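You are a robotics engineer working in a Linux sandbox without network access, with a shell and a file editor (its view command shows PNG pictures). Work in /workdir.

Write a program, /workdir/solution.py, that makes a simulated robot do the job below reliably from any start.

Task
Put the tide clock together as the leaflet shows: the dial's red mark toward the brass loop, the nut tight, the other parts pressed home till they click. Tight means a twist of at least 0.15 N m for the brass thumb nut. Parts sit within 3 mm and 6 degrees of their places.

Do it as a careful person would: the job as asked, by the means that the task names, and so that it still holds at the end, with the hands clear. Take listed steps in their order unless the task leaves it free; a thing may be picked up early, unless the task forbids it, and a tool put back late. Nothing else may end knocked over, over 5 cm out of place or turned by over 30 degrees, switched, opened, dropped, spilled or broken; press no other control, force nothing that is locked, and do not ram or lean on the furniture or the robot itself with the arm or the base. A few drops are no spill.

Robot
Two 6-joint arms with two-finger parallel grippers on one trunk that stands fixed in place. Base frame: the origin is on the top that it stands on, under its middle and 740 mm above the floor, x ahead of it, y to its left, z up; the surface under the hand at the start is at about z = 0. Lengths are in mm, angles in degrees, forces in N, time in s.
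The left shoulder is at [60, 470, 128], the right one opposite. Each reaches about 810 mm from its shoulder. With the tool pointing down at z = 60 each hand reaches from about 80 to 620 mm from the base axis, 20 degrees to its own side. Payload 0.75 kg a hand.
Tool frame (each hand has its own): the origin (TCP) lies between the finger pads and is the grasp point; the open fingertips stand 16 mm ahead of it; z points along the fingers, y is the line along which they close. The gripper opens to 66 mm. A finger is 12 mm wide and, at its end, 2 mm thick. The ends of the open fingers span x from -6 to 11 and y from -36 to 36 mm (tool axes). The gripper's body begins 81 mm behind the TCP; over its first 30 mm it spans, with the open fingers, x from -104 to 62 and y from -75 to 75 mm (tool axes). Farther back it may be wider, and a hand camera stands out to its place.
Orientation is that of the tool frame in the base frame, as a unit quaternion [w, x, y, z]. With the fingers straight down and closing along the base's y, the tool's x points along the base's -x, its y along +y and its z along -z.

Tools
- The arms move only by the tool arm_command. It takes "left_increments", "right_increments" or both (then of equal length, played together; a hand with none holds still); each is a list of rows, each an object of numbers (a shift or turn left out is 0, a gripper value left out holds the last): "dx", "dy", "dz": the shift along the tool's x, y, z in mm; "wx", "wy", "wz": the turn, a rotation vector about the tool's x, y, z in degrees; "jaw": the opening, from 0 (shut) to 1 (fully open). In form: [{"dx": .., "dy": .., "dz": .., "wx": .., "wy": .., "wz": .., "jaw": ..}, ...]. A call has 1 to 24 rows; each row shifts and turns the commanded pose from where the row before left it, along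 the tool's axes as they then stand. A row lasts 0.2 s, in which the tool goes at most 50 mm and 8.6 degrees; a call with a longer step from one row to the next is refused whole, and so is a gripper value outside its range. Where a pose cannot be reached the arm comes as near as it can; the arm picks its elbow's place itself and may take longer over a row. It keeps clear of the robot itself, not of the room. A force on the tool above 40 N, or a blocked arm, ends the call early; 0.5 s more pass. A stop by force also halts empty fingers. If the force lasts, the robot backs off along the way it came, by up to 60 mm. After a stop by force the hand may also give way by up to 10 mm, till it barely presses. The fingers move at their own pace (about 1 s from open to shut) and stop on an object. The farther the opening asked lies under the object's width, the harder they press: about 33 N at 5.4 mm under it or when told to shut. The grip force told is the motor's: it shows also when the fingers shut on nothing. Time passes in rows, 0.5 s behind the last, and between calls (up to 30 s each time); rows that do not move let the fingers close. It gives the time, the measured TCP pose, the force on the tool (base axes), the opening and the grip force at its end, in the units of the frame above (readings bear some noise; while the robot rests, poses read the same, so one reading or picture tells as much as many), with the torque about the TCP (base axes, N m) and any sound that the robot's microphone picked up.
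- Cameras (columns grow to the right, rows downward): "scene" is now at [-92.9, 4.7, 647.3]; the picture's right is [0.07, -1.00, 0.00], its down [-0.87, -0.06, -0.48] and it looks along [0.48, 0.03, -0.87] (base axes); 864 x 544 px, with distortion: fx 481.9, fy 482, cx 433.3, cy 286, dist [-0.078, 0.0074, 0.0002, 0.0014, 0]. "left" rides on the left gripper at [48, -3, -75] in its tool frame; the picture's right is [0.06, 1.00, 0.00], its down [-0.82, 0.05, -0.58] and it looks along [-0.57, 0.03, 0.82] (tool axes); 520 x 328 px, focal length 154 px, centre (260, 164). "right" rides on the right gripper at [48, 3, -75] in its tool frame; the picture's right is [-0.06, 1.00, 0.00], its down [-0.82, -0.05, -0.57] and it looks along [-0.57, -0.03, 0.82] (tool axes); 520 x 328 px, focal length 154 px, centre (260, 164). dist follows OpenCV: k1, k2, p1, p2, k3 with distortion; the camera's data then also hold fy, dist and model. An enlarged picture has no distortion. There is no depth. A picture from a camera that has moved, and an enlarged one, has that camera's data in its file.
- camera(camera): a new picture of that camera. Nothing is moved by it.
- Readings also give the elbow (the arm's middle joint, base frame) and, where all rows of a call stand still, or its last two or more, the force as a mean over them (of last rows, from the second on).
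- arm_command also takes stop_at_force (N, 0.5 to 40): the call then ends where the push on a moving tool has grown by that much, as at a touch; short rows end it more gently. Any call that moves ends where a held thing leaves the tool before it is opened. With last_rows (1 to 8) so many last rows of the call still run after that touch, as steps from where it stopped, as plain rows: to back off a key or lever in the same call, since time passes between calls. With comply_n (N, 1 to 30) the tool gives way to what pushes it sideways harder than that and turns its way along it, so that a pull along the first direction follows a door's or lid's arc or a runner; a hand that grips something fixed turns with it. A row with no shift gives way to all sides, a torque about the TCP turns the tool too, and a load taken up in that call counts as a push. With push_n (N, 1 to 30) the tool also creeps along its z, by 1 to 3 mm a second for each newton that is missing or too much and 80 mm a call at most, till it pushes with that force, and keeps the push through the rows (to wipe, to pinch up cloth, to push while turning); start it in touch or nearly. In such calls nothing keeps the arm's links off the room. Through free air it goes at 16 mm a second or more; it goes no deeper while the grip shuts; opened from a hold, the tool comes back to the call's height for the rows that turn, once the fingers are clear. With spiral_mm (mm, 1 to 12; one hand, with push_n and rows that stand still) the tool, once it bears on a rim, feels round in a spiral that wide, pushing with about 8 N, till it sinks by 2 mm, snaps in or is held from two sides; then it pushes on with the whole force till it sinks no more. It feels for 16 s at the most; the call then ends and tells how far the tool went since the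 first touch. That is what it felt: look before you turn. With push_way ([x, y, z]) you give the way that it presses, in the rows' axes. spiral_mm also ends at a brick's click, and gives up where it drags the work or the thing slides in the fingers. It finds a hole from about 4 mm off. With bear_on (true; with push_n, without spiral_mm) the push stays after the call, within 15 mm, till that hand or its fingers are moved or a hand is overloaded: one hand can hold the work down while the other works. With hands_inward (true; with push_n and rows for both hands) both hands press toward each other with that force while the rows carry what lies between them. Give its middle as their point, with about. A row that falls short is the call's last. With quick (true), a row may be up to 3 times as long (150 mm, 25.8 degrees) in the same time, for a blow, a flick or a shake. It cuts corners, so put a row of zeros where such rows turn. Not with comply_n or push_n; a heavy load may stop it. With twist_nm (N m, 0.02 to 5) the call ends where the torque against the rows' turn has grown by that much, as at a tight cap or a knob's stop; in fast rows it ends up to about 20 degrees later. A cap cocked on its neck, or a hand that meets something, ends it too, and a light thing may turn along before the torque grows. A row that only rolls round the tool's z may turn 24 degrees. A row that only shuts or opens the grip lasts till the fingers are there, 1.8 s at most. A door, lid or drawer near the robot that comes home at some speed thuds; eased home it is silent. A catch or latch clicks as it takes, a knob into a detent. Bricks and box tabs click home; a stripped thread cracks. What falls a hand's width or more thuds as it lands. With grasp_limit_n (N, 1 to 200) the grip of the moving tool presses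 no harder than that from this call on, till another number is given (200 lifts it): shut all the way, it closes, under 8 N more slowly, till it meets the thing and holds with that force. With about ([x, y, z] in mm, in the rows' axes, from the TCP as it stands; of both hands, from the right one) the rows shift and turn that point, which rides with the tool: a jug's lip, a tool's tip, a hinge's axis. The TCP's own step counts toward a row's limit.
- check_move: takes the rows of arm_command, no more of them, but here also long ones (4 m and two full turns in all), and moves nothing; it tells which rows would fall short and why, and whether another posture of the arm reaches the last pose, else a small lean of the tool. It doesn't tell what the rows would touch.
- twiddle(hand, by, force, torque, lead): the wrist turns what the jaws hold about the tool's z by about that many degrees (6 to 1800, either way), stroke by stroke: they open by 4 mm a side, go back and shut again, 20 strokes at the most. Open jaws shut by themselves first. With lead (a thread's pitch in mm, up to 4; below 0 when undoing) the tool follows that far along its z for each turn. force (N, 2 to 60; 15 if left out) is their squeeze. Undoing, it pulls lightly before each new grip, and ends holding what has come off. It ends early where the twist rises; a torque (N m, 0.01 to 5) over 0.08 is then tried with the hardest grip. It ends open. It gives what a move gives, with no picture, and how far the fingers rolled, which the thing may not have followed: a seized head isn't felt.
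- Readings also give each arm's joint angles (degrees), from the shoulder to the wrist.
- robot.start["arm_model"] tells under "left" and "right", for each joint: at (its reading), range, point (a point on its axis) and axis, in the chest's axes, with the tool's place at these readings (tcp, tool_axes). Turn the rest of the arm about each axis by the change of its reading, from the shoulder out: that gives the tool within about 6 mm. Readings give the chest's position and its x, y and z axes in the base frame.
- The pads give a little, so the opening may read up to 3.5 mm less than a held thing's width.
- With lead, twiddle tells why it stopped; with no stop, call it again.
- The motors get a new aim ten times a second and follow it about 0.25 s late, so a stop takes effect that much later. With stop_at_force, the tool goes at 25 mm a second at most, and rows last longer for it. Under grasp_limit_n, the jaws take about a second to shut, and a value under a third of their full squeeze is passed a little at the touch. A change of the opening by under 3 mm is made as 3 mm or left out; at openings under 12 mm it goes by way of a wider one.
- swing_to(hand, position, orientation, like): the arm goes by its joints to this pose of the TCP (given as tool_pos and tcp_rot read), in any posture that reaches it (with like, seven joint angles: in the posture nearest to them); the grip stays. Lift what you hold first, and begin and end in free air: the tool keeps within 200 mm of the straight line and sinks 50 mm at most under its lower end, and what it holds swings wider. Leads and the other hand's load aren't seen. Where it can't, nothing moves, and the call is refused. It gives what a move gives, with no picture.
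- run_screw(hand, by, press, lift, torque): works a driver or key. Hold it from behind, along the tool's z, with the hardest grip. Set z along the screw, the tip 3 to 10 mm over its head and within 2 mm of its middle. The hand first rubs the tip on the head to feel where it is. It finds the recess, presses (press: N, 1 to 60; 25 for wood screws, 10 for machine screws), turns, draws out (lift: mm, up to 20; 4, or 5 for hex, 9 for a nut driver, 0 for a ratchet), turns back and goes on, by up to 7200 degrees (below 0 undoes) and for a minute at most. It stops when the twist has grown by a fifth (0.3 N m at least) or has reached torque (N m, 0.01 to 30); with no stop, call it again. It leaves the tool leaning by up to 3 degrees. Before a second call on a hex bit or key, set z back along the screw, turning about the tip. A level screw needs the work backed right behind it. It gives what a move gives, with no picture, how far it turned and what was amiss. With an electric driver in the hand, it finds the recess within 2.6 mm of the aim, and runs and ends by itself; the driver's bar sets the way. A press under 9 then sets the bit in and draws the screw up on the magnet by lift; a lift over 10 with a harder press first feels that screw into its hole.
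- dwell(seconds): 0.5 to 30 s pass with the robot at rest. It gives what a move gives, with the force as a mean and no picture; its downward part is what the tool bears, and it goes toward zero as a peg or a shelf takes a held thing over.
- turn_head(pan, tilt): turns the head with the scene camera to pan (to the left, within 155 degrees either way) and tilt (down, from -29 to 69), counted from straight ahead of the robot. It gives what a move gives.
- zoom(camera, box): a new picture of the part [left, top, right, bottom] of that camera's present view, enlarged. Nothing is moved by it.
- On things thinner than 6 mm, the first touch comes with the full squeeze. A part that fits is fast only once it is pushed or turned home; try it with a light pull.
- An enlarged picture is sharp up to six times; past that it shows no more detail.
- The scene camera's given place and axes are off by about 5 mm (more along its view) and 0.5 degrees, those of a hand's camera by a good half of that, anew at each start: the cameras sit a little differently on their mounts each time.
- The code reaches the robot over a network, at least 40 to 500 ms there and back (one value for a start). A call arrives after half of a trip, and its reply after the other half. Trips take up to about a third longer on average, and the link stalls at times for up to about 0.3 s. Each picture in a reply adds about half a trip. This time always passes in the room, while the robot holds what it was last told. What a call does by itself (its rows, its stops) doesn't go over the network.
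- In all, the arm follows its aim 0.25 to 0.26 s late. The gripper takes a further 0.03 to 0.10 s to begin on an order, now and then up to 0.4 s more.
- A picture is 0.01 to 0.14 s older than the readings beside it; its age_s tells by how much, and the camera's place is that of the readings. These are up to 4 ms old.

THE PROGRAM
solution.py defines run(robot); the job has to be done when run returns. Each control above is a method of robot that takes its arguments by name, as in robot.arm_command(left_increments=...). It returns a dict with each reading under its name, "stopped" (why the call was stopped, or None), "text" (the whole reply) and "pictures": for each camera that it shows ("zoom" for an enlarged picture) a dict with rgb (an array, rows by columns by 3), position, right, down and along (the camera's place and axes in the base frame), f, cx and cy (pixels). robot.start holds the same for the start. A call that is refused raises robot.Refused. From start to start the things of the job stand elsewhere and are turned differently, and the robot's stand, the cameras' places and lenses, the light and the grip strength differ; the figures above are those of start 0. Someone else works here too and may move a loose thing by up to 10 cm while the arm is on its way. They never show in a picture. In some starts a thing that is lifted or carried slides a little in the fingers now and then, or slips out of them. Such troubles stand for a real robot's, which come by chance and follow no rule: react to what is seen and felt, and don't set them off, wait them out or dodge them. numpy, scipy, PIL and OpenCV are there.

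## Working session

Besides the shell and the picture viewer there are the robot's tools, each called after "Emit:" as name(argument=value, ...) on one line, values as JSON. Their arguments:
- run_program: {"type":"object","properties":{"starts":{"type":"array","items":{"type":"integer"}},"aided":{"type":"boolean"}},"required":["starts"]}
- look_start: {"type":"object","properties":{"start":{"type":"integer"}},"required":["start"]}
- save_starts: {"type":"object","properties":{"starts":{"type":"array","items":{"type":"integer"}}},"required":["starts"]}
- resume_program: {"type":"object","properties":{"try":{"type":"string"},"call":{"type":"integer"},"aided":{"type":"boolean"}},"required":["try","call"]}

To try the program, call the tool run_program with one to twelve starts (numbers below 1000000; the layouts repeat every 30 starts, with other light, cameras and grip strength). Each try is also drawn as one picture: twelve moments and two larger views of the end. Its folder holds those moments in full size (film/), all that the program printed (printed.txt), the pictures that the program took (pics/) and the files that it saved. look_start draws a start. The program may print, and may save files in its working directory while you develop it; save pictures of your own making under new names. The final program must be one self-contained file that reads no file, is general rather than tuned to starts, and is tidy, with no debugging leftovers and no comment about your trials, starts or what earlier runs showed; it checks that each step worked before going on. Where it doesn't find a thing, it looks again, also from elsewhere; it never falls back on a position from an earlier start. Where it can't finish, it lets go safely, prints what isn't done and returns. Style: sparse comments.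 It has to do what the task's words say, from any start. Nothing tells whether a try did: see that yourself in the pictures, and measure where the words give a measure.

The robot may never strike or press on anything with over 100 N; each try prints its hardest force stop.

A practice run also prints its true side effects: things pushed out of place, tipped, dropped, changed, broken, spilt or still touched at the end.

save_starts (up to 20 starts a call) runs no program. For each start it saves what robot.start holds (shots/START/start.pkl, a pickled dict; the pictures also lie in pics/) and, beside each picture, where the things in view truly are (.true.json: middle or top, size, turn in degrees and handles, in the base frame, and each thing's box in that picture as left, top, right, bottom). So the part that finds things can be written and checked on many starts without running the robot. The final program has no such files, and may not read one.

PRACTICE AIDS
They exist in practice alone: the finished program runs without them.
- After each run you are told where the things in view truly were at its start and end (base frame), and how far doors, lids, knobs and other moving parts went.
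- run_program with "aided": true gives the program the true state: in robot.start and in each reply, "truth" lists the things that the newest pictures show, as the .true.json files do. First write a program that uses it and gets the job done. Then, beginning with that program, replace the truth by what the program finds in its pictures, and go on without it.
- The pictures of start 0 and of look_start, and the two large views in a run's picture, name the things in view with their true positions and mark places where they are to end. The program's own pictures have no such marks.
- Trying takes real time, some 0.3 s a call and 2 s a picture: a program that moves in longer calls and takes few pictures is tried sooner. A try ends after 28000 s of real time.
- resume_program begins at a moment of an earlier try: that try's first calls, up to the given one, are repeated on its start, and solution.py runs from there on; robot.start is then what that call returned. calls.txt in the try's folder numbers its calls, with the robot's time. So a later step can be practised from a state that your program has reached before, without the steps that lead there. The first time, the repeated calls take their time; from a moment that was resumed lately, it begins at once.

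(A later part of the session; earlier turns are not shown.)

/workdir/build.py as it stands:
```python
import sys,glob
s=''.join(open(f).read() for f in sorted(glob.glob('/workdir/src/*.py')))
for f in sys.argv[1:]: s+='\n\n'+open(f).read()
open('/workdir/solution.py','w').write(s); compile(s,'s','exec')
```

```bash
cd /workdir && cat src/h_bench.py src/d_view.py src/d_wmap.py; cat s2.sh; cat dbg.py
```

```text
# ---------------------------------------------------------------- looking

Miss = namedtuple("Miss", "aside height tilt yaw")


class Bench:
    """The robot and the kit, and what is known of where everything is."""
    PARK = {"left": (260, 360, 280), "right": (200, -300, 280)}
    PANS, TILT = (8, 36, -20), 62

    def __init__(self, robot):
        self.link, self.belief = Link(robot), Belief()
        self.arms = self.left, self.right = [Arm(self.link, self.belief, side) for side in ("left", "right")]
        for arm in self.arms:
            arm.eye, arm.gauged = Eye(self.link, self.belief, arm.side, arm), False
        self.scene, self.pan, self.table = Eye(self.link, self.belief, "scene"), None, None
        self.parts = [kind(self.belief) for kind in (Case, Cell, Movement, Dial, Nut, Hand, Rim)]
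        self.case, self.cell, self.movement, self.dial, self.nut, self.hand, self.rim = self.parts

    def held(self, arm):
        return next((part for part in self.parts if part.parent is arm), None)

    def seat(self, part):
        T = self.case.T @ frame(part.seat)
        if part in (self.dial, self.nut, self.hand):
            T[:2, 3] = self.movement.T[:2, 3]
        return T

    def miss(self, part):
        T = inv(self.seat(part)) @ part.T
        tilt = np.degrees(np.arcsin(abs(T[2, 0]))) if part is self.cell else tilt_of(T)
        yaw = wrap(np.degrees(np.arctan2(T[1, 0], T[0, 0])), part.period) if part.period else 0.0
        return Miss(np.hypot(*T[:2, 3]), T[2, 3], tilt, yaw)

    def placed(self, part):
        """Whether a part lies on its seat, or is ready to be made fast there."""
        miss = self.miss(part)
        return part.known and miss.aside < 2.5 and abs(miss.height) < part.rest + 2 and miss.tilt < 5 and abs(miss.yaw) < 3.5

    def rise(self, arm, z=95.0):
        if arm.T[2, 3] < z - 10:
            arm.go(arm.within_reach(raised(arm.T, z - arm.T[2, 3])))

    def fly(self, arm, goal):
        """Goes over the things on the table to goal, or as near to it as the arm reaches."""
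        self.rise(arm)
        arm.go(arm.within_reach(goal))

    def park(self, *arms):
        for arm in arms:
            if not self.held(arm) and np.linalg.norm(arm.T[:3, 3] - self.PARK[arm.side]) > 40:
                self.rise(arm, 120)
                arm.go(down(self.PARK[arm.side], 0))
                if arm.opening < arm.JAW - 3:
                    arm.jaws(arm.JAW)

    def masked(self, eye, view):
        for arm in self.arms:
            if view and eye.arm in (None, arm):
                opening = self.held(arm).width if self.held(arm) else arm.opening
                for hull in [apply(arm.T, P) for P in finger_hulls(opening)] + ([] if eye.arm else arm.hulls()):
                    view.blank(hull)
        return view

    def others(self, part):
        return [(other.shape, other.T) for other in self.parts if other is not part and other.known]

    def ground(self, P, part):
        """The height of what lies under the points P, apart from part."""
        return np.max([np.zeros(len(P))] + [shape.top(apply(inv(T), P)) + T[2, 3] for shape, T in self.others(part)], axis=0)

    def resting(self, part, xy, yaw):
        """The pose in which a part would lie at xy, on the table or on other parts."""
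        T = frame((*xy, part.foot), yaw=yaw)
        if part.handled and np.linalg.norm(xy - self.seat(part)[:2, 3]) < 4:
            return frame((*xy, self.seat(part)[2, 3] + part.rest), yaw=yaw)
        P = apply(T, part.sole)
        heights = self.ground(P, part)
        if part is self.case or not heights.any():
            return T
        plane = np.c_[P[:, :2] - xy, np.ones(len(P))]
        a, b, c = linprog((0, 0, 1), -plane, -heights, bounds=[(-0.4, 0.4), (-0.4, 0.4), (None, None)]).x
        return nudged(T, np.r_[0, 0, c, np.arctan(b), -np.arctan(a), 0])

    def lay(self, part, T, xy, yaw):
        """Takes a part to lie at about T; if that is not on the table, it rides on the case."""
        yaw, part.known = yaw if part.period else 0.01, True
        if T[2, 3] < part.foot + 1.5:
            part.put(frame((*T[:2, 3], part.foot), yaw=yaw_of(T)), spread(xy, 0.15, 0.05, yaw))
        else:
            part.put(inv(self.case.T) @ T, spread(xy, 3, 5, yaw), self.case)

    def measure(self, eye, view, part):
        """Fits a part in a view, searching as widely as its pose is in doubt."""
        view.T = eye.T
        cov, others, starts = self.belief.doubt(part, eye), self.others(part), [part.T]
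        size, way = np.linalg.eigh(cov[3:, 3:])
        slide = cov[0, 0] + cov[1, 1]
        for k in (2, 1):
            sigma = np.sqrt(size[k])
            span = min(2.5 * sigma, np.pi)
            n = min(int(span * part.radius / 2.5), 70 // len(starts), 70 if sigma > 0.3 else 4)
            nudge = cov[:, 3:] @ way[:, k] / size[k]
            starts = [nudged(T, i * nudge * span / (n + 0.5)) for T in starts for i in range(-n, n + 1)]
            slide -= (n > 0) * size[k] * nudge[:2] @ nudge[:2]
        reach = max(3 * np.sqrt(max(slide, 0)), 2.5)
        tries = search(view, part.shape, [part.T], reach, others)[:1] if reach > 2.5 else [part.T]
        if len(starts) > 1:
            tries += search(view, part.shape, starts, reach, others)[:3]
        if cov[2, 2] > 2 and eye.arm:
            tries += [nudged(part.T, cov[2] * k / np.sqrt(cov[2, 2])) for k in (-2, -1.3, -0.6, 0.6, 1.3)]
        fits = [fit(view, part.shape, T, part.T, cov, others) for T in tries]
        for found in fits:
            found.merit -= 0.3 * self.belief.surprise(part, eye, found)
        return max(fits, key=lambda found: found.merit)

    def match(self, eye, view, part, slips=()):
        """Learns a part's pose from a view, if need be with one of the slips; gives the fit, or None."""
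        before, options = self.belief.P, []
        for slip in (np.zeros(6), *slips):
            self.belief.P = before.copy()
            part.shake(slip, PINCH)
            found = self.measure(eye, view, part)
            options.append((found.merit - 2 * slip.any() - np.count_nonzero(slip), self.belief.P, found))
            if options[0][2].support > 0.88:
                break
        _, self.belief.P, found = max(options, key=lambda option: option[0])
        turned = self.belief.doubt(part, eye)[5, 5] > 0.3 and part.period
        if (found.support < 0.5 or len(found.met) < 20 or found.share(part.mark, unseen=not turned) < 0.25
                or self.belief.surprise(part, eye, found) > 40):
            self.belief.P = before
            return None
        self.belief.learn(part, eye, found)
        return found

    def look(self, eye, part, *also, slips=()):
        """Looks at a part, and at others in the same picture."""
        margin = (10 if slips else 6) + 2 * np.sqrt(np.trace(self.belief.doubt(part, eye)[:3, :3]))
        view = self.masked(eye, eye.zoom(part.hull(), margin))
        found = view and self.match(eye, view, part, slips)
        for other in also if found else ():
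            self.match(eye, view, other)
        return found

    def find(self, eye, part, *also):
        """Like look, but allows that the part has been pushed a little, or that the case has turned."""
        before, body = self.belief.P.copy(), self.case if part.fast else part
        shakes = [np.zeros(6), spread(5, 3, 4, 6) if body.parent else spread(6, 0, 0, 6)]
        for sigma in shakes + [spread(0, 0, 0, 100)] * (body is self.case):
            body.shake(sigma)
            found = self.look(eye, part, *also)
            if found:
                return found
        self.belief.P = before
        return None

    def find_case(self, eye):
        """Finds the case, by the dial once that is on."""
        if self.dial.fast:
            return self.find(eye, self.dial, self.case)
        return self.find(eye, self.case, *[self.movement] * self.movement.fast)

    def turn_head(self, pan):
        if pan != self.pan:
            self.link("turn_head", pan=pan, tilt=self.TILT)
            self.pan = pan
        self.table = Map(self.masked(self.scene, self.scene.picture()))

    def places(self, table, part):
        """Where the colours of a view suggest a part."""
        taken = [other.points() for other in self.parts if other.known and not other.parent]
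        for xy in table.candidates(part.rings, taken):
            ray = ((z, table.point(xy, part.level + z)[:2]) for z in range(40, -1, -4))
            yield next(at for z, at in ray if self.resting(part, at, 0)[2, 3] > z + part.foot - 2)

    def inspect(self, eye, part, xy):
        """Searches round xy for a part; gives how well it matches, and its pose."""
        step = 150 / part.radius
        self.lay(part, self.resting(part, xy, 0), 10, 1)
        reach = 12 + np.sqrt(np.trace(self.belief.doubt(part, eye)[:2, :2]))
        view = self.masked(eye, eye.zoom(part.hull(), reach))
        if not view:
            return 0.0, None
        starts = [self.resting(part, xy, yaw) for yaw in np.arange(0, part.period or 1, step)]
        T = search(view, part.shape, starts, reach, self.others(part))[0]
        self.lay(part, T, 3, step)
        found = self.measure(eye, view, part)
        return min(found.support, 0.25 + found.share(part.mark), len(found.met) / 40), found.T

    def survey(self, eye, table, part):
        """Looks for a part all over the table, and for a small one also in the case."""
        part.known, best = False, (0.6, None)
        seat = [self.seat(part)[:2, 3]] if part.handled else []
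        grid = [self.case.T[:2, 3] + xy for xy in product(range(-60, 61, 30), repeat=2) if 0 < np.hypot(*xy) < 70]
        for places in (list(self.places(table, part)) + seat, grid * (part.radius < 60 and part.handled)):
            for xy in places if best[1] is None else ():
                best = max(best, self.inspect(eye, part, xy), key=lambda match: match[0])
                if best[0] > 0.8:
                    break
        if best[1] is not None:
            flat = self.resting(part, best[1][:2, 3], yaw_of(best[1]))
            self.lay(part, flat if flat[2, 3] < part.foot + 1.5 else best[1], 10, 2)
        part.known = best[1] is not None and bool(self.look(eye, part))
        return part.known

    def viewpoints(self):
        """One view of the table after another, first from the head and then from the hands."""
        for pan in self.PANS:
            self.turn_head(pan)
            yield self.scene, self.table
        self.turn_head(self.PANS[0])
        for arm, places in zip(self.arms, ([(170, 130), (310, 230), (330, 430)], [(170, -130), (300, -130)])):
            for xy in places if not any(map(self.held, self.arms)) else ():
                self.fly(arm, arm.hover((*xy, 170)))
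                yield arm.eye, Map(self.masked(arm.eye, arm.eye.picture()))
            self.park(arm)

    def locate(self, part):
        if part.known and (self.find_case(self.scene) if part is self.case else self.find(self.scene, part)):
            return
        if not any(self.survey(eye, table, part) for eye, table in self.viewpoints()):
            raise Trouble(f"the {part.name} can't be found")
        self.park(*self.arms)

    def gauge(self, arm):
        """Learns an arm's errors by looking at one thing in several postures."""
        part = self.rim if arm is self.right and self.rim.known and not self.rim.parent else self.case
        centre = part.T[:3, 3] * (1, 1, 0)
        way = (arm.shoulder[:3, 3] - centre) * (1, 1, 0)
        near = max(np.linalg.norm(way) - 520, 0)
        for twist, back, z in ((-30, 35, 130), (70, 30, 110), (-130, 15, 105)):
            self.fly(arm, arm.hover(centre + unit(way) * max(back, near) + Z * z, twist))
            if not (self.find_case(arm.eye) if part is self.case else self.find(arm.eye, part)):
                part.known = False
                raise Trouble(f"the {part.name} isn't where it was")
        arm.gauged = True

# ---------------------------------------------------------------- pictures

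CHANNELS = np.array([[-1 / 3, -1 / 3, -1 / 3], [1 / 3, 1 / 3, 1 / 3], [1, -0.5, -0.5],
                     [-1, 0, 1], [0.3, 0.7, -1], [1, 0, -1]], np.float32)


def camera_pose(pic):
    R = np.array([pic["right"], pic["down"], pic["along"]], float).T
    return frame(pic["position"], Rotation.from_matrix(R).as_matrix())


class View:
    """A picture, with the best known pose of its camera and what stands in the way."""

    def __init__(self, pic, T=None):
        self.rgb = np.asarray(pic["rgb"], np.float32)
        self.h, self.w = self.rgb.shape[:2]
        self.f = np.array([pic["f"], pic.get("fy", pic["f"])])
        self.centre = np.array([pic["cx"], pic["cy"]]) - 0.5
        self.dist = pic.get("dist")
        self.T = camera_pose(pic) if T is None else T
        self.mask = np.zeros((self.h, self.w), np.uint8)
        self.smooth = cv2.GaussianBlur(self.rgb, (0, 0), 0.7)

    def project(self, P):
        C = apply(inv(self.T), P)
        xy = C[..., :2] / np.maximum(C[..., 2:], 1e-3)
        if self.dist is not None:
            k1, k2, p1, p2 = self.dist[:4]
            x, y = np.clip(xy[..., 0], -2, 2), np.clip(xy[..., 1], -2, 2)
            r2 = x * x + y * y
            g = 1 + k1 * r2 + k2 * r2 * r2
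            xy = np.stack([x * g + 2 * p1 * x * y + p2 * (r2 + 2 * x * x),
                           y * g + 2 * p2 * x * y + p1 * (r2 + 2 * y * y)], -1)
        return xy * self.f + self.centre

    def scale(self, p):
        """Pixels per mm at p."""
        return self.f[0] / max(apply(inv(self.T), p)[2], 20.0)

    def free(self, uv, border=3):
        u, v = np.round(uv).astype(int).T
        inside = (u >= border) & (u < self.w - border) & (v >= border) & (v < self.h - border)
        return inside & (self.mask[v.clip(0, self.h - 1), u.clip(0, self.w - 1)] == 0)

    def blank(self, P):
        """Leaves out the convex hull of the points P."""
        uv = self.project(P).clip(-20000, 20000)
        cv2.fillConvexPoly(self.mask, cv2.convexHull(np.round(uv).astype(np.int32)), 1)

    def outline(self, shape, T, others=()):
        """The visible samples of a shape at T: base points, pixels, outward normals, kinds."""
        eye = self.T[:3, 3]
        P, along, out, kind, shows = shape.samples(apply(inv(T), eye))
        P, along, out = apply(T, P), along @ T[:3, :3].T, out @ T[:3, :3].T
        for other, To in others:
            shows &= ~other.hides(apply(inv(To), P), apply(inv(To), eye), 1.0)
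        uv = self.project(P)
        normal = unit(self.project(P + 0.1 * along) - uv)[:, ::-1] * [1, -1]
        normal *= np.where(((self.project(P + 0.1 * out) - uv) * normal).sum(1) < 0, -1, 1)[:, None]
        keep = shows & self.free(uv)
        return P[keep], uv[keep], normal[keep], kind[keep]

    def edges(self, uv, normal, kind, radius):
        """For each sample, the distance along its normal to the best edge, and that edge's worth."""
        s = np.arange(-np.ceil(radius) - 3, np.ceil(radius) + 3.1, 0.5)
< truncated lines 306-321 >
...pe[n, i + 2]
        fine = np.clip(0.5 * (a - c) / np.minimum(a - 2 * b + c, -1e-6), -0.5, 0.5)
        return s[i + 1] + 0.5 * fine, worth[n, i]

    def jacobian(self, P, normal, origin):
        """Pixels along the normals for a nudge of the points P about origin."""
        uv = self.project(P)
        g = np.stack([((self.project(P + 0.05 * e) - uv) * normal).sum(1) / 0.05 for e in np.eye(3)], 1)
        return np.hstack([g, np.cross(P - origin, g)])


class Fit:
    """What pictures say about a pose: rows @ (nudge of T) = values, each with unit noise."""

    def __init__(self, T, rows=np.zeros((0, 6)), values=(), kinds=(), misses=()):
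        self.T, self.rows, self.values, self.kinds = T, rows, np.array(values), np.array(kinds)
        self.met = np.abs(misses) < 3
        self.support = self.met.mean() if len(misses) else 0.0
        self.merit = np.sum(1 / (1 + np.square(misses) / 4) - 0.3)

    def share(self, kind, unseen=0.0):
        """The support among the edges of one kind, or unseen if too few of them show."""
        met = self.met[self.kinds == kind]
        return met.mean() if len(met) > 5 else unseen


def search(view, shape, starts, reach, others=()):
    """Slides the outline of each start over the picture to where it matches; gives the poses, the best first."""
    px = view.scale(starts[0][:3, 3])
    k = min(1.0, 0.9 / px, 45 / (reach * px))
    small = cv2.resize(view.rgb, None, fx=k, fy=k, interpolation=cv2.INTER_AREA)
    lg = np.log(cv2.GaussianBlur(small, (0, 0), 0.9) + 14)
    n = int(np.ceil(reach * px * k))
    gx, gy = (np.pad(cv2.Sobel(lg, cv2.CV_32F, *d) * 0.4, ((n, n + 1), (n, n + 1), (0, 0))) for d in ((1, 0), (0, 1)))
    matches = [(-np.inf, starts[len(starts) // 2])]
    for T in starts:
        _, uv, normal, kind = view.outline(shape, T, others)
        if len(uv) < 8:
            continue
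        pick = np.unique(np.linspace(0, len(uv) - 1, 160).astype(int))
        total = np.zeros((2 * n + 1, 2 * n + 1), np.float32)
        for (u, v), (nu, nv), kd in zip(np.round((uv[pick] + 0.5) * k - 0.5).astype(int),
                                        normal[pick].astype(np.float32), kind[pick]):
            box = np.s_[v:v + 2 * n + 1, u:u + 2 * n + 1]
            g = -nu * gx[box] - nv * gy[box]
            total += np.tanh((0.5 * np.sqrt((g * g).sum(2)) if kd == ANY else g @ CHANNELS[kd]) / 0.3)
        v, u = np.unravel_index(np.argmax(total), total.shape)
        middle = T[:3, 3].copy()
        aim = view.project(middle) + (np.array([u, v]) - n) / k
        for _ in range(3):
            here = view.project(middle)
            J = np.stack([view.project(middle + e) - here for e in (X, Y)], 1)
            middle[:2] += np.linalg.lstsq(J, aim - here, rcond=None)[0]
        matches.append(((total[v, u] / len(pick) - 0.15) * len(uv), frame(middle, T[:3, :3])))
    return [T for _, T in sorted(matches, key=lambda match: -match[0])]


def fit(view, shape, T, prior, cov, others=(), radii=(3, 2, 1.4, 1, 0.6)):
    """Draws a shape onto the edges in the view, starting at T; cov says how well prior is known.

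    The first unknown is how far blur has swollen the outline, the other six are the nudge.
    """
    stiff = np.eye(7)
    stiff[1:, 1:] = np.linalg.inv(cov + np.diag(spread(0.01, 0.01, 0.01, 0.01) ** 2))
    for radius in radii:
        P, uv, normal, kind = view.outline(shape, T, others)
        if len(P) < 8:
            return Fit(T)
        px = view.scale(T[:3, 3])
        r, noise = max(radius * px, 2.0), np.hypot(0.35, 0.07 * px)
        d, worth = view.edges(uv, normal, kind, r)
        J, d = np.c_[np.ones(len(P)), view.jacobian(P, normal, T[:3, 3]) / noise], d / noise
        step = np.zeros(7)
        for width in (0.6, 0.45, 0.3, 0.3):
            w = min(0.5, 40 / len(d)) * worth / (1 + ((d - J @ step) / max(width * r / noise, 1.5)) ** 2) ** 2
            step = np.linalg.solve(J.T @ (w[:, None] * J) + stiff, J.T @ (w * d) + stiff @ np.r_[0, offset(prior, T)])
        T = nudged(T, step[1:])
    left = d - J @ step
    Q, R = np.linalg.qr(np.vstack([np.sqrt(w)[:, None] * J, stiff[0]]))
    values = Q.T @ np.r_[np.sqrt(w) * left, -step[0]]
    return Fit(T, R[1:, 1:], values[1:], kind, np.where(worth > 0.15, left, np.inf))


class Map:
    """A view laid flat on the table: its colours beside the table's, and the room between things."""
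    CELL, LEVEL = 2.5, 6.0
    CORNER, SIZE = np.array([-60.0, -480.0]), (272, 456)

    def __init__(self, view):
        self.eye = view.T[:3, 3]
        self.xy = self.CORNER + self.CELL * np.stack(np.indices(self.SIZE), -1)
        points = np.concatenate([self.xy, np.full((*self.SIZE, 1), self.LEVEL)], -1)
        uv = view.project(points).clip(-5000, 5000).astype(np.float32)
        self.seen = view.free(uv.reshape(-1, 2)).reshape(self.SIZE) & (apply(inv(view.T), points)[..., 2] > 20)
        rgb = cv2.remap(view.smooth, uv, None, cv2.INTER_LINEAR)
        lg = np.log(rgb + 8)
        middle = self.seen & (np.abs(self.xy - (240, 50)) < (200, 400)).all(-1)
        lg -= np.median(lg[middle], axis=0) if middle.any() else 0
        r, g, b = np.moveaxis(lg, -1, 0)
        light, tint = lg.mean(-1), lg.std(-1)
        slope = np.hypot(cv2.Sobel(light, cv2.CV_32F, 1, 0), cv2.Sobel(light, cv2.CV_32F, 0, 1)) / 8
        self.colours = {name: np.clip(v, 0, 1) * self.seen for name, v in dict(
            blue=(b - r - 0.2) / 0.2, warm=(r - b - 0.25) / 0.2, dark=(-light - 0.45) / 0.3,
            red=np.minimum(r - g - 0.3, r + b - 2 * g - 0.1) / 0.2,
            brass=np.maximum((r - b - 0.25) / 0.2, (rgb[..., :2].min(-1) - 235) / 10),
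            edge=np.maximum(b - r - 0.2, r - b - 0.25) / 0.2,
            odd=np.maximum.reduce([(tint - 0.07) / 0.05, (slope - 0.05) / 0.04, (-light - 0.7) / 0.2])).items()}

    def cells(self, P):
        """The cells in which the points P show."""
        flat = self.eye + (P - self.eye) * (self.eye[2] - self.LEVEL) / (self.eye[2] - P[..., 2:])
        return np.round((flat[..., :2] - self.CORNER) / self.CELL).astype(np.int32).clip(0, np.subtract(self.SIZE, 1))

    def point(self, xy, z):
        """The point at height z that shows at xy."""
        return self.eye + (np.r_[xy, self.LEVEL] - self.eye) * (self.eye[2] - z) / (self.eye[2] - self.LEVEL)

    def cover(self, P):
        """The cells that the convex hull of the points P hides, with a small border."""
        mask = np.zeros(self.SIZE, np.uint8)
        cv2.fillConvexPoly(mask, cv2.convexHull(self.cells(P)[:, ::-1].copy()), 1)
        return cv2.dilate(mask, np.ones((7, 7), np.uint8)) > 0

    def ring(self, colour, r_in, r_out):
        n = int(r_out / self.CELL) + 1
        r = self.CELL * np.hypot(*np.mgrid[-n:n + 1, -n:n + 1])
        kernel = ((r >= r_in) & (r <= r_out)).astype(np.float32)
        return cv2.filter2D(self.colours[colour], -1, kernel / kernel.sum(), borderType=cv2.BORDER_CONSTANT)

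    def candidates(self, rings, taken=()):
        """The places that best match rings of (colour, r_in, r_out, share); a share below 0 speaks against."""
        score = np.ones(self.SIZE, np.float32)
        for colour, r_in, r_out, share in rings:
            amount = np.minimum(self.ring(colour, r_in, r_out) / abs(share), 1)
            score *= amount if share > 0 else 1 - amount
        for P in taken:
            score[self.cover(P)] *= 0.25
        score, places = cv2.GaussianBlur(score, (0, 0), 1.2), []
        while len(places) < 5 and score.max() > 0.08:
            places.append(self.xy[np.unravel_index(np.argmax(score), self.SIZE)])
            score[np.linalg.norm(self.xy - places[-1], axis=-1) < max(25, 0.6 * rings[0][2])] = 0
        return places

    def room(self, own=None):
        """For each cell, the distance to the nearest thing other than the one with the points own."""
        free = self.seen & (self.colours["odd"] < 0.5)
        if own is not None:
            free |= self.cover(own)
        return cv2.distanceTransform(free.astype(np.uint8), cv2.DIST_L2, 5) * self.CELL
#!/bin/bash
# very short summary
for d in "$@"; do echo "--- $d"; grep -E "^[a-zA-Z]|  DONE|>>|## (set_down|press|fasten|gauge)|plan .*cost" $d/printed.txt | grep -v CHECKPOINT | cut -c1-150; echo "BAD looks: $(grep -c BAD $d/printed.txt)"; done
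import pickle,time
np.set_printoptions(precision=2,suppress=True,linewidth=200)
NAMES=dict(case='tide clock case',dial='tide dial',cell='clock cell',movement='clock movement',nut='brass thumb nut',hand='red clock hand',rim='blue clock rim')
def true_pose(things,name):
    t=[t for t in things or [] if t['name']==NAMES[name]]
    if not t: return None
    t=t[0]; T=frame((t['centre'][0],t['centre'][1],t['foot_top_z'][0]),yaw=t['yaw'])
    return T@frame((0,{'case':-15,'hand':-19}.get(name,0),0))
def six(d): return '[%s | %s]'%(' '.join('%.1f'%v for v in d[:3]),' '.join('%.1f'%v for v in np.degrees(d[3:])))
class D: opts=[]; inmatch=False; pic=0; count=0; n=0; truth=None; t=0; job=None; draw=True
REC=[]
def _measure(self,eye,view,part,_m=Bench.measure):
    D.last=found=_m(self,eye,view,part); found.off=offset(found.T,part.T); found.chi=self.belief.surprise(part,eye,found) if len(found.met) else 0
    D.opts.append(found)
    if not D.inmatch: report(self,eye,view,part,found,found.support>.6,'probe')
    return found
def _match(self,eye,view,part,slips=(),_m=Bench.match):
    D.opts=[]; D.inmatch=True
    rec=dict(call=D.pic,eye=eye.name,camT=eye.T,tool=eye.arm.T if eye.arm else None,holder=part.parent.T if isinstance(part.parent,Arm) else None,mask=cv2.imencode('.png',view.mask)[1],part=part.name,closed=self.dial.fast,T=part.T,cov=self.belief.doubt(part,eye),
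             others=[(o.name,o.T) for o in self.parts if o is not part and o.known],slips=bool(slips),truth=[t for t in D.truth or [] if t['name']==NAMES[part.name]])
    got=_m(self,eye,view,part,slips); D.inmatch=False
    found=got or max(D.opts,key=lambda f:f.merit)
    report(self,eye,view,part,found,bool(got),'slip%d'%D.opts.index(found) if D.opts.index(found) else '')
    rec.update(n=D.count,found=found.T,support=found.support,good=bool(got)); REC.append(rec)
    return got
def report(self,eye,view,part,found,good,note):
    D.count+=1
    tr=[t for t in D.truth or [] if t['name']==NAMES[part.name]]
    print('    look',D.count,eye.name,part.name,'sup %.2f mark %.2f n %d chi %.0f'%(found.support,found.share(part.mark,-1),len(found.met),found.chi),six(found.off),'at',np.round(found.T[:3,3],1),'%.1f'%yaw_of(found.T),note,'' if good else 'BAD',
          *(['TRUE',np.round(true_pose(tr,part.name)[:3,3]),tr[0]['yaw'],tr[0]['tilt']] if tr else []))
    if D.draw:
        im=view.rgb.astype(np.uint8).copy(); im[view.mask>0]=im[view.mask>0]*.8+[0,40,40]
        P,uv,n,k=view.outline(part.shape,found.T,self.others(part))
        if len(P):
            d,w=view.edges(uv,n,k,max(2,0.6*view.scale(found.T[:3,3])))
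            for p,dd,ww in zip(uv,d,w): cv2.circle(im,(int(round(p[0]*16)),int(round(p[1]*16))),18,(0,255,0) if ww>.15 and abs(dd)<1.5 else (255,0,255),-1,cv2.LINE_AA,4)
        cv2.putText(im,'%d %s %.2f'%(D.count,part.name,found.support),(4,16),0,.55,(255,255,0) if good else (255,0,0),2)
        cv2.imwrite('L%03d.jpg'%D.count,im[...,::-1],[cv2.IMWRITE_JPEG_QUALITY,80])
Bench.measure=_measure; Bench.match=_match
KNOWN=('stops so far','time_s','left_','right_','chest','head pan','left joints','right joints')
def extra(r): return ' / '.join(l for l in r['text'].split('\n') if l and not l.startswith(KNOWN))
def _call(self,control,_c=Link.__call__,**kw):
    o=_c(self,control,**kw); D.n+=1; D.t=o.get('time_s',D.t)
    if control in('zoom','camera'): D.truth=o.get('truth'); D.pic=D.n
    if (control not in('zoom','camera') or 'heard' in o['text']) and extra(o): print('    >>',D.n,control,extra(o)[:300])
    return o
Link.__call__=_call
def trace(cls,*names):
    for name in names:
        def f(self,*a,_f=getattr(cls,name),_n=name,**k):
            print('  ##',_n,*[getattr(x,'name',getattr(x,'side','')) for x in a],'call',D.n,'t %.0f'%D.t)
            return _f(self,*a,**k)
        setattr(cls,name,f)
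trace(Bench,'survey','gauge','locate')
SKIP=('link','belief','chain','whole','shape')
def save(J,tag):
    objs=J.belief.members+[J.scene.parent]; nm={id(m):i for i,m in enumerate(objs)}
    st=[{k:(('ref',nm[id(v)]) if id(v) in nm else v) for k,v in m.__dict__.items() if k not in SKIP} for m in objs]
    pickle.dump((J.link.start,J.belief.P,st,D.n,J.pan,J.link.clicks),open('ck_%s.pkl'%tag,'wb')); print('CHECKPOINT',tag,'call',D.n)
def restore(robot,path,cls):
    start,P,st,D.n,pan,clicks=pickle.load(open(path,'rb'))
    class R:
        Refused=robot.Refused
        def __getattr__(s,k): return getattr(robot,k)
    r=R(); r.start=start; J=cls(r); J.belief.P=P; J.pan=pan; J.link.clicks=clicks; objs=J.belief.members+[J.scene.parent]
    for m,d in zip(objs,st):
        for k,v in d.items(): setattr(m,k,objs[v[1]] if isinstance(v,tuple) and v[:1]==('ref',) else v)
    if J.dial.fast: J.case.close()
    return J
trace(Job,'pick','set_down','insert','press','release','withdraw','screw','stroke','take_nut','fasten_nut','bring','approach','align')
def _install(self,part,_f=Job.install):
    D.job=self; pickle.dump(REC,open('rec.pkl','wb')); print('=====',part.name); save(self,part.name); _f(self,part); print('  DONE',part.name,'miss',np.array(self.miss(part)),'call',D.n,'t %.0f'%D.t,'real %.0f'%(time.time()-T0))
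Job.install=_install; T0=time.time()
def _plan(self,part,start,targets,clear,_f=Planner.plan):
    p=_f(self,part,start,targets,clear)
    print('    plan',part.name,np.round(start[:2,3]),'->',np.round(targets[0][:2,3]),'cost %.1f'%p.cost,*([p.arm.side,'lean %.0f'%(180-tilt_of(p.grip)),'twists',[round(p.arm.sense*np.degrees(p.arm.joints(T@p.grip)[5])) for T in (start,raised(p.target,clear))],'span %.0f'%p.arm.span(raised(p.target,clear)@p.grip)] if p.arm else []))
    return p
Planner.plan=_plan
def _step(self,goal,tip=np.eye(4),load=0.0,_f=Arm.step):
    _f(self,goal,tip,load); print('      step',D.n,self.side[0],six(offset(self.T@tip,goal)),'z %.1f'%(self.T@tip)[2,3],'F',self.force,*(['load',load] if load else []))
Arm.step=_step
def _roll(self,a,_f=Arm.roll):
    _f(self,a); print('      roll',D.n,'%.0f twist %.0f tq %.3f'%(a,self.twist,self.roll_torque),'F',self.force,'z %.1f w %.1f'%(self.T[2,3],self.opening))
Arm.roll=_roll
def _grasp(self,arm,part,T,_f=Job.grasp):
    try: _f(self,arm,part,T)
    finally: print('    grasp',part.name,arm.opening,six(offset(arm.T,T)))
Job.grasp=_grasp
def _regard(self,arm,part,_f=Job.regard):
    b=part.local; r=_f(self,arm,part); print('    held',r,six(offset(part.local,b)),'w',arm.opening); return r
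Job.regard=_regard

def _leave(self,_f=Job.leave):
    _f(self); pickle.dump(REC,open('rec.pkl','wb'))
    for p in self.parts[1:]: print('  FINAL',p.name,p.fast,np.array(self.miss(p)))
    print('  FINAL calls',D.n,'t %.0f'%D.t,'real %.0f'%(time.time()-T0))
Job.leave=_leave
```

```bash
cd /workdir && python3 build.py dbg.py && wc -l solution.py
```

```text
1829 solution.py
```

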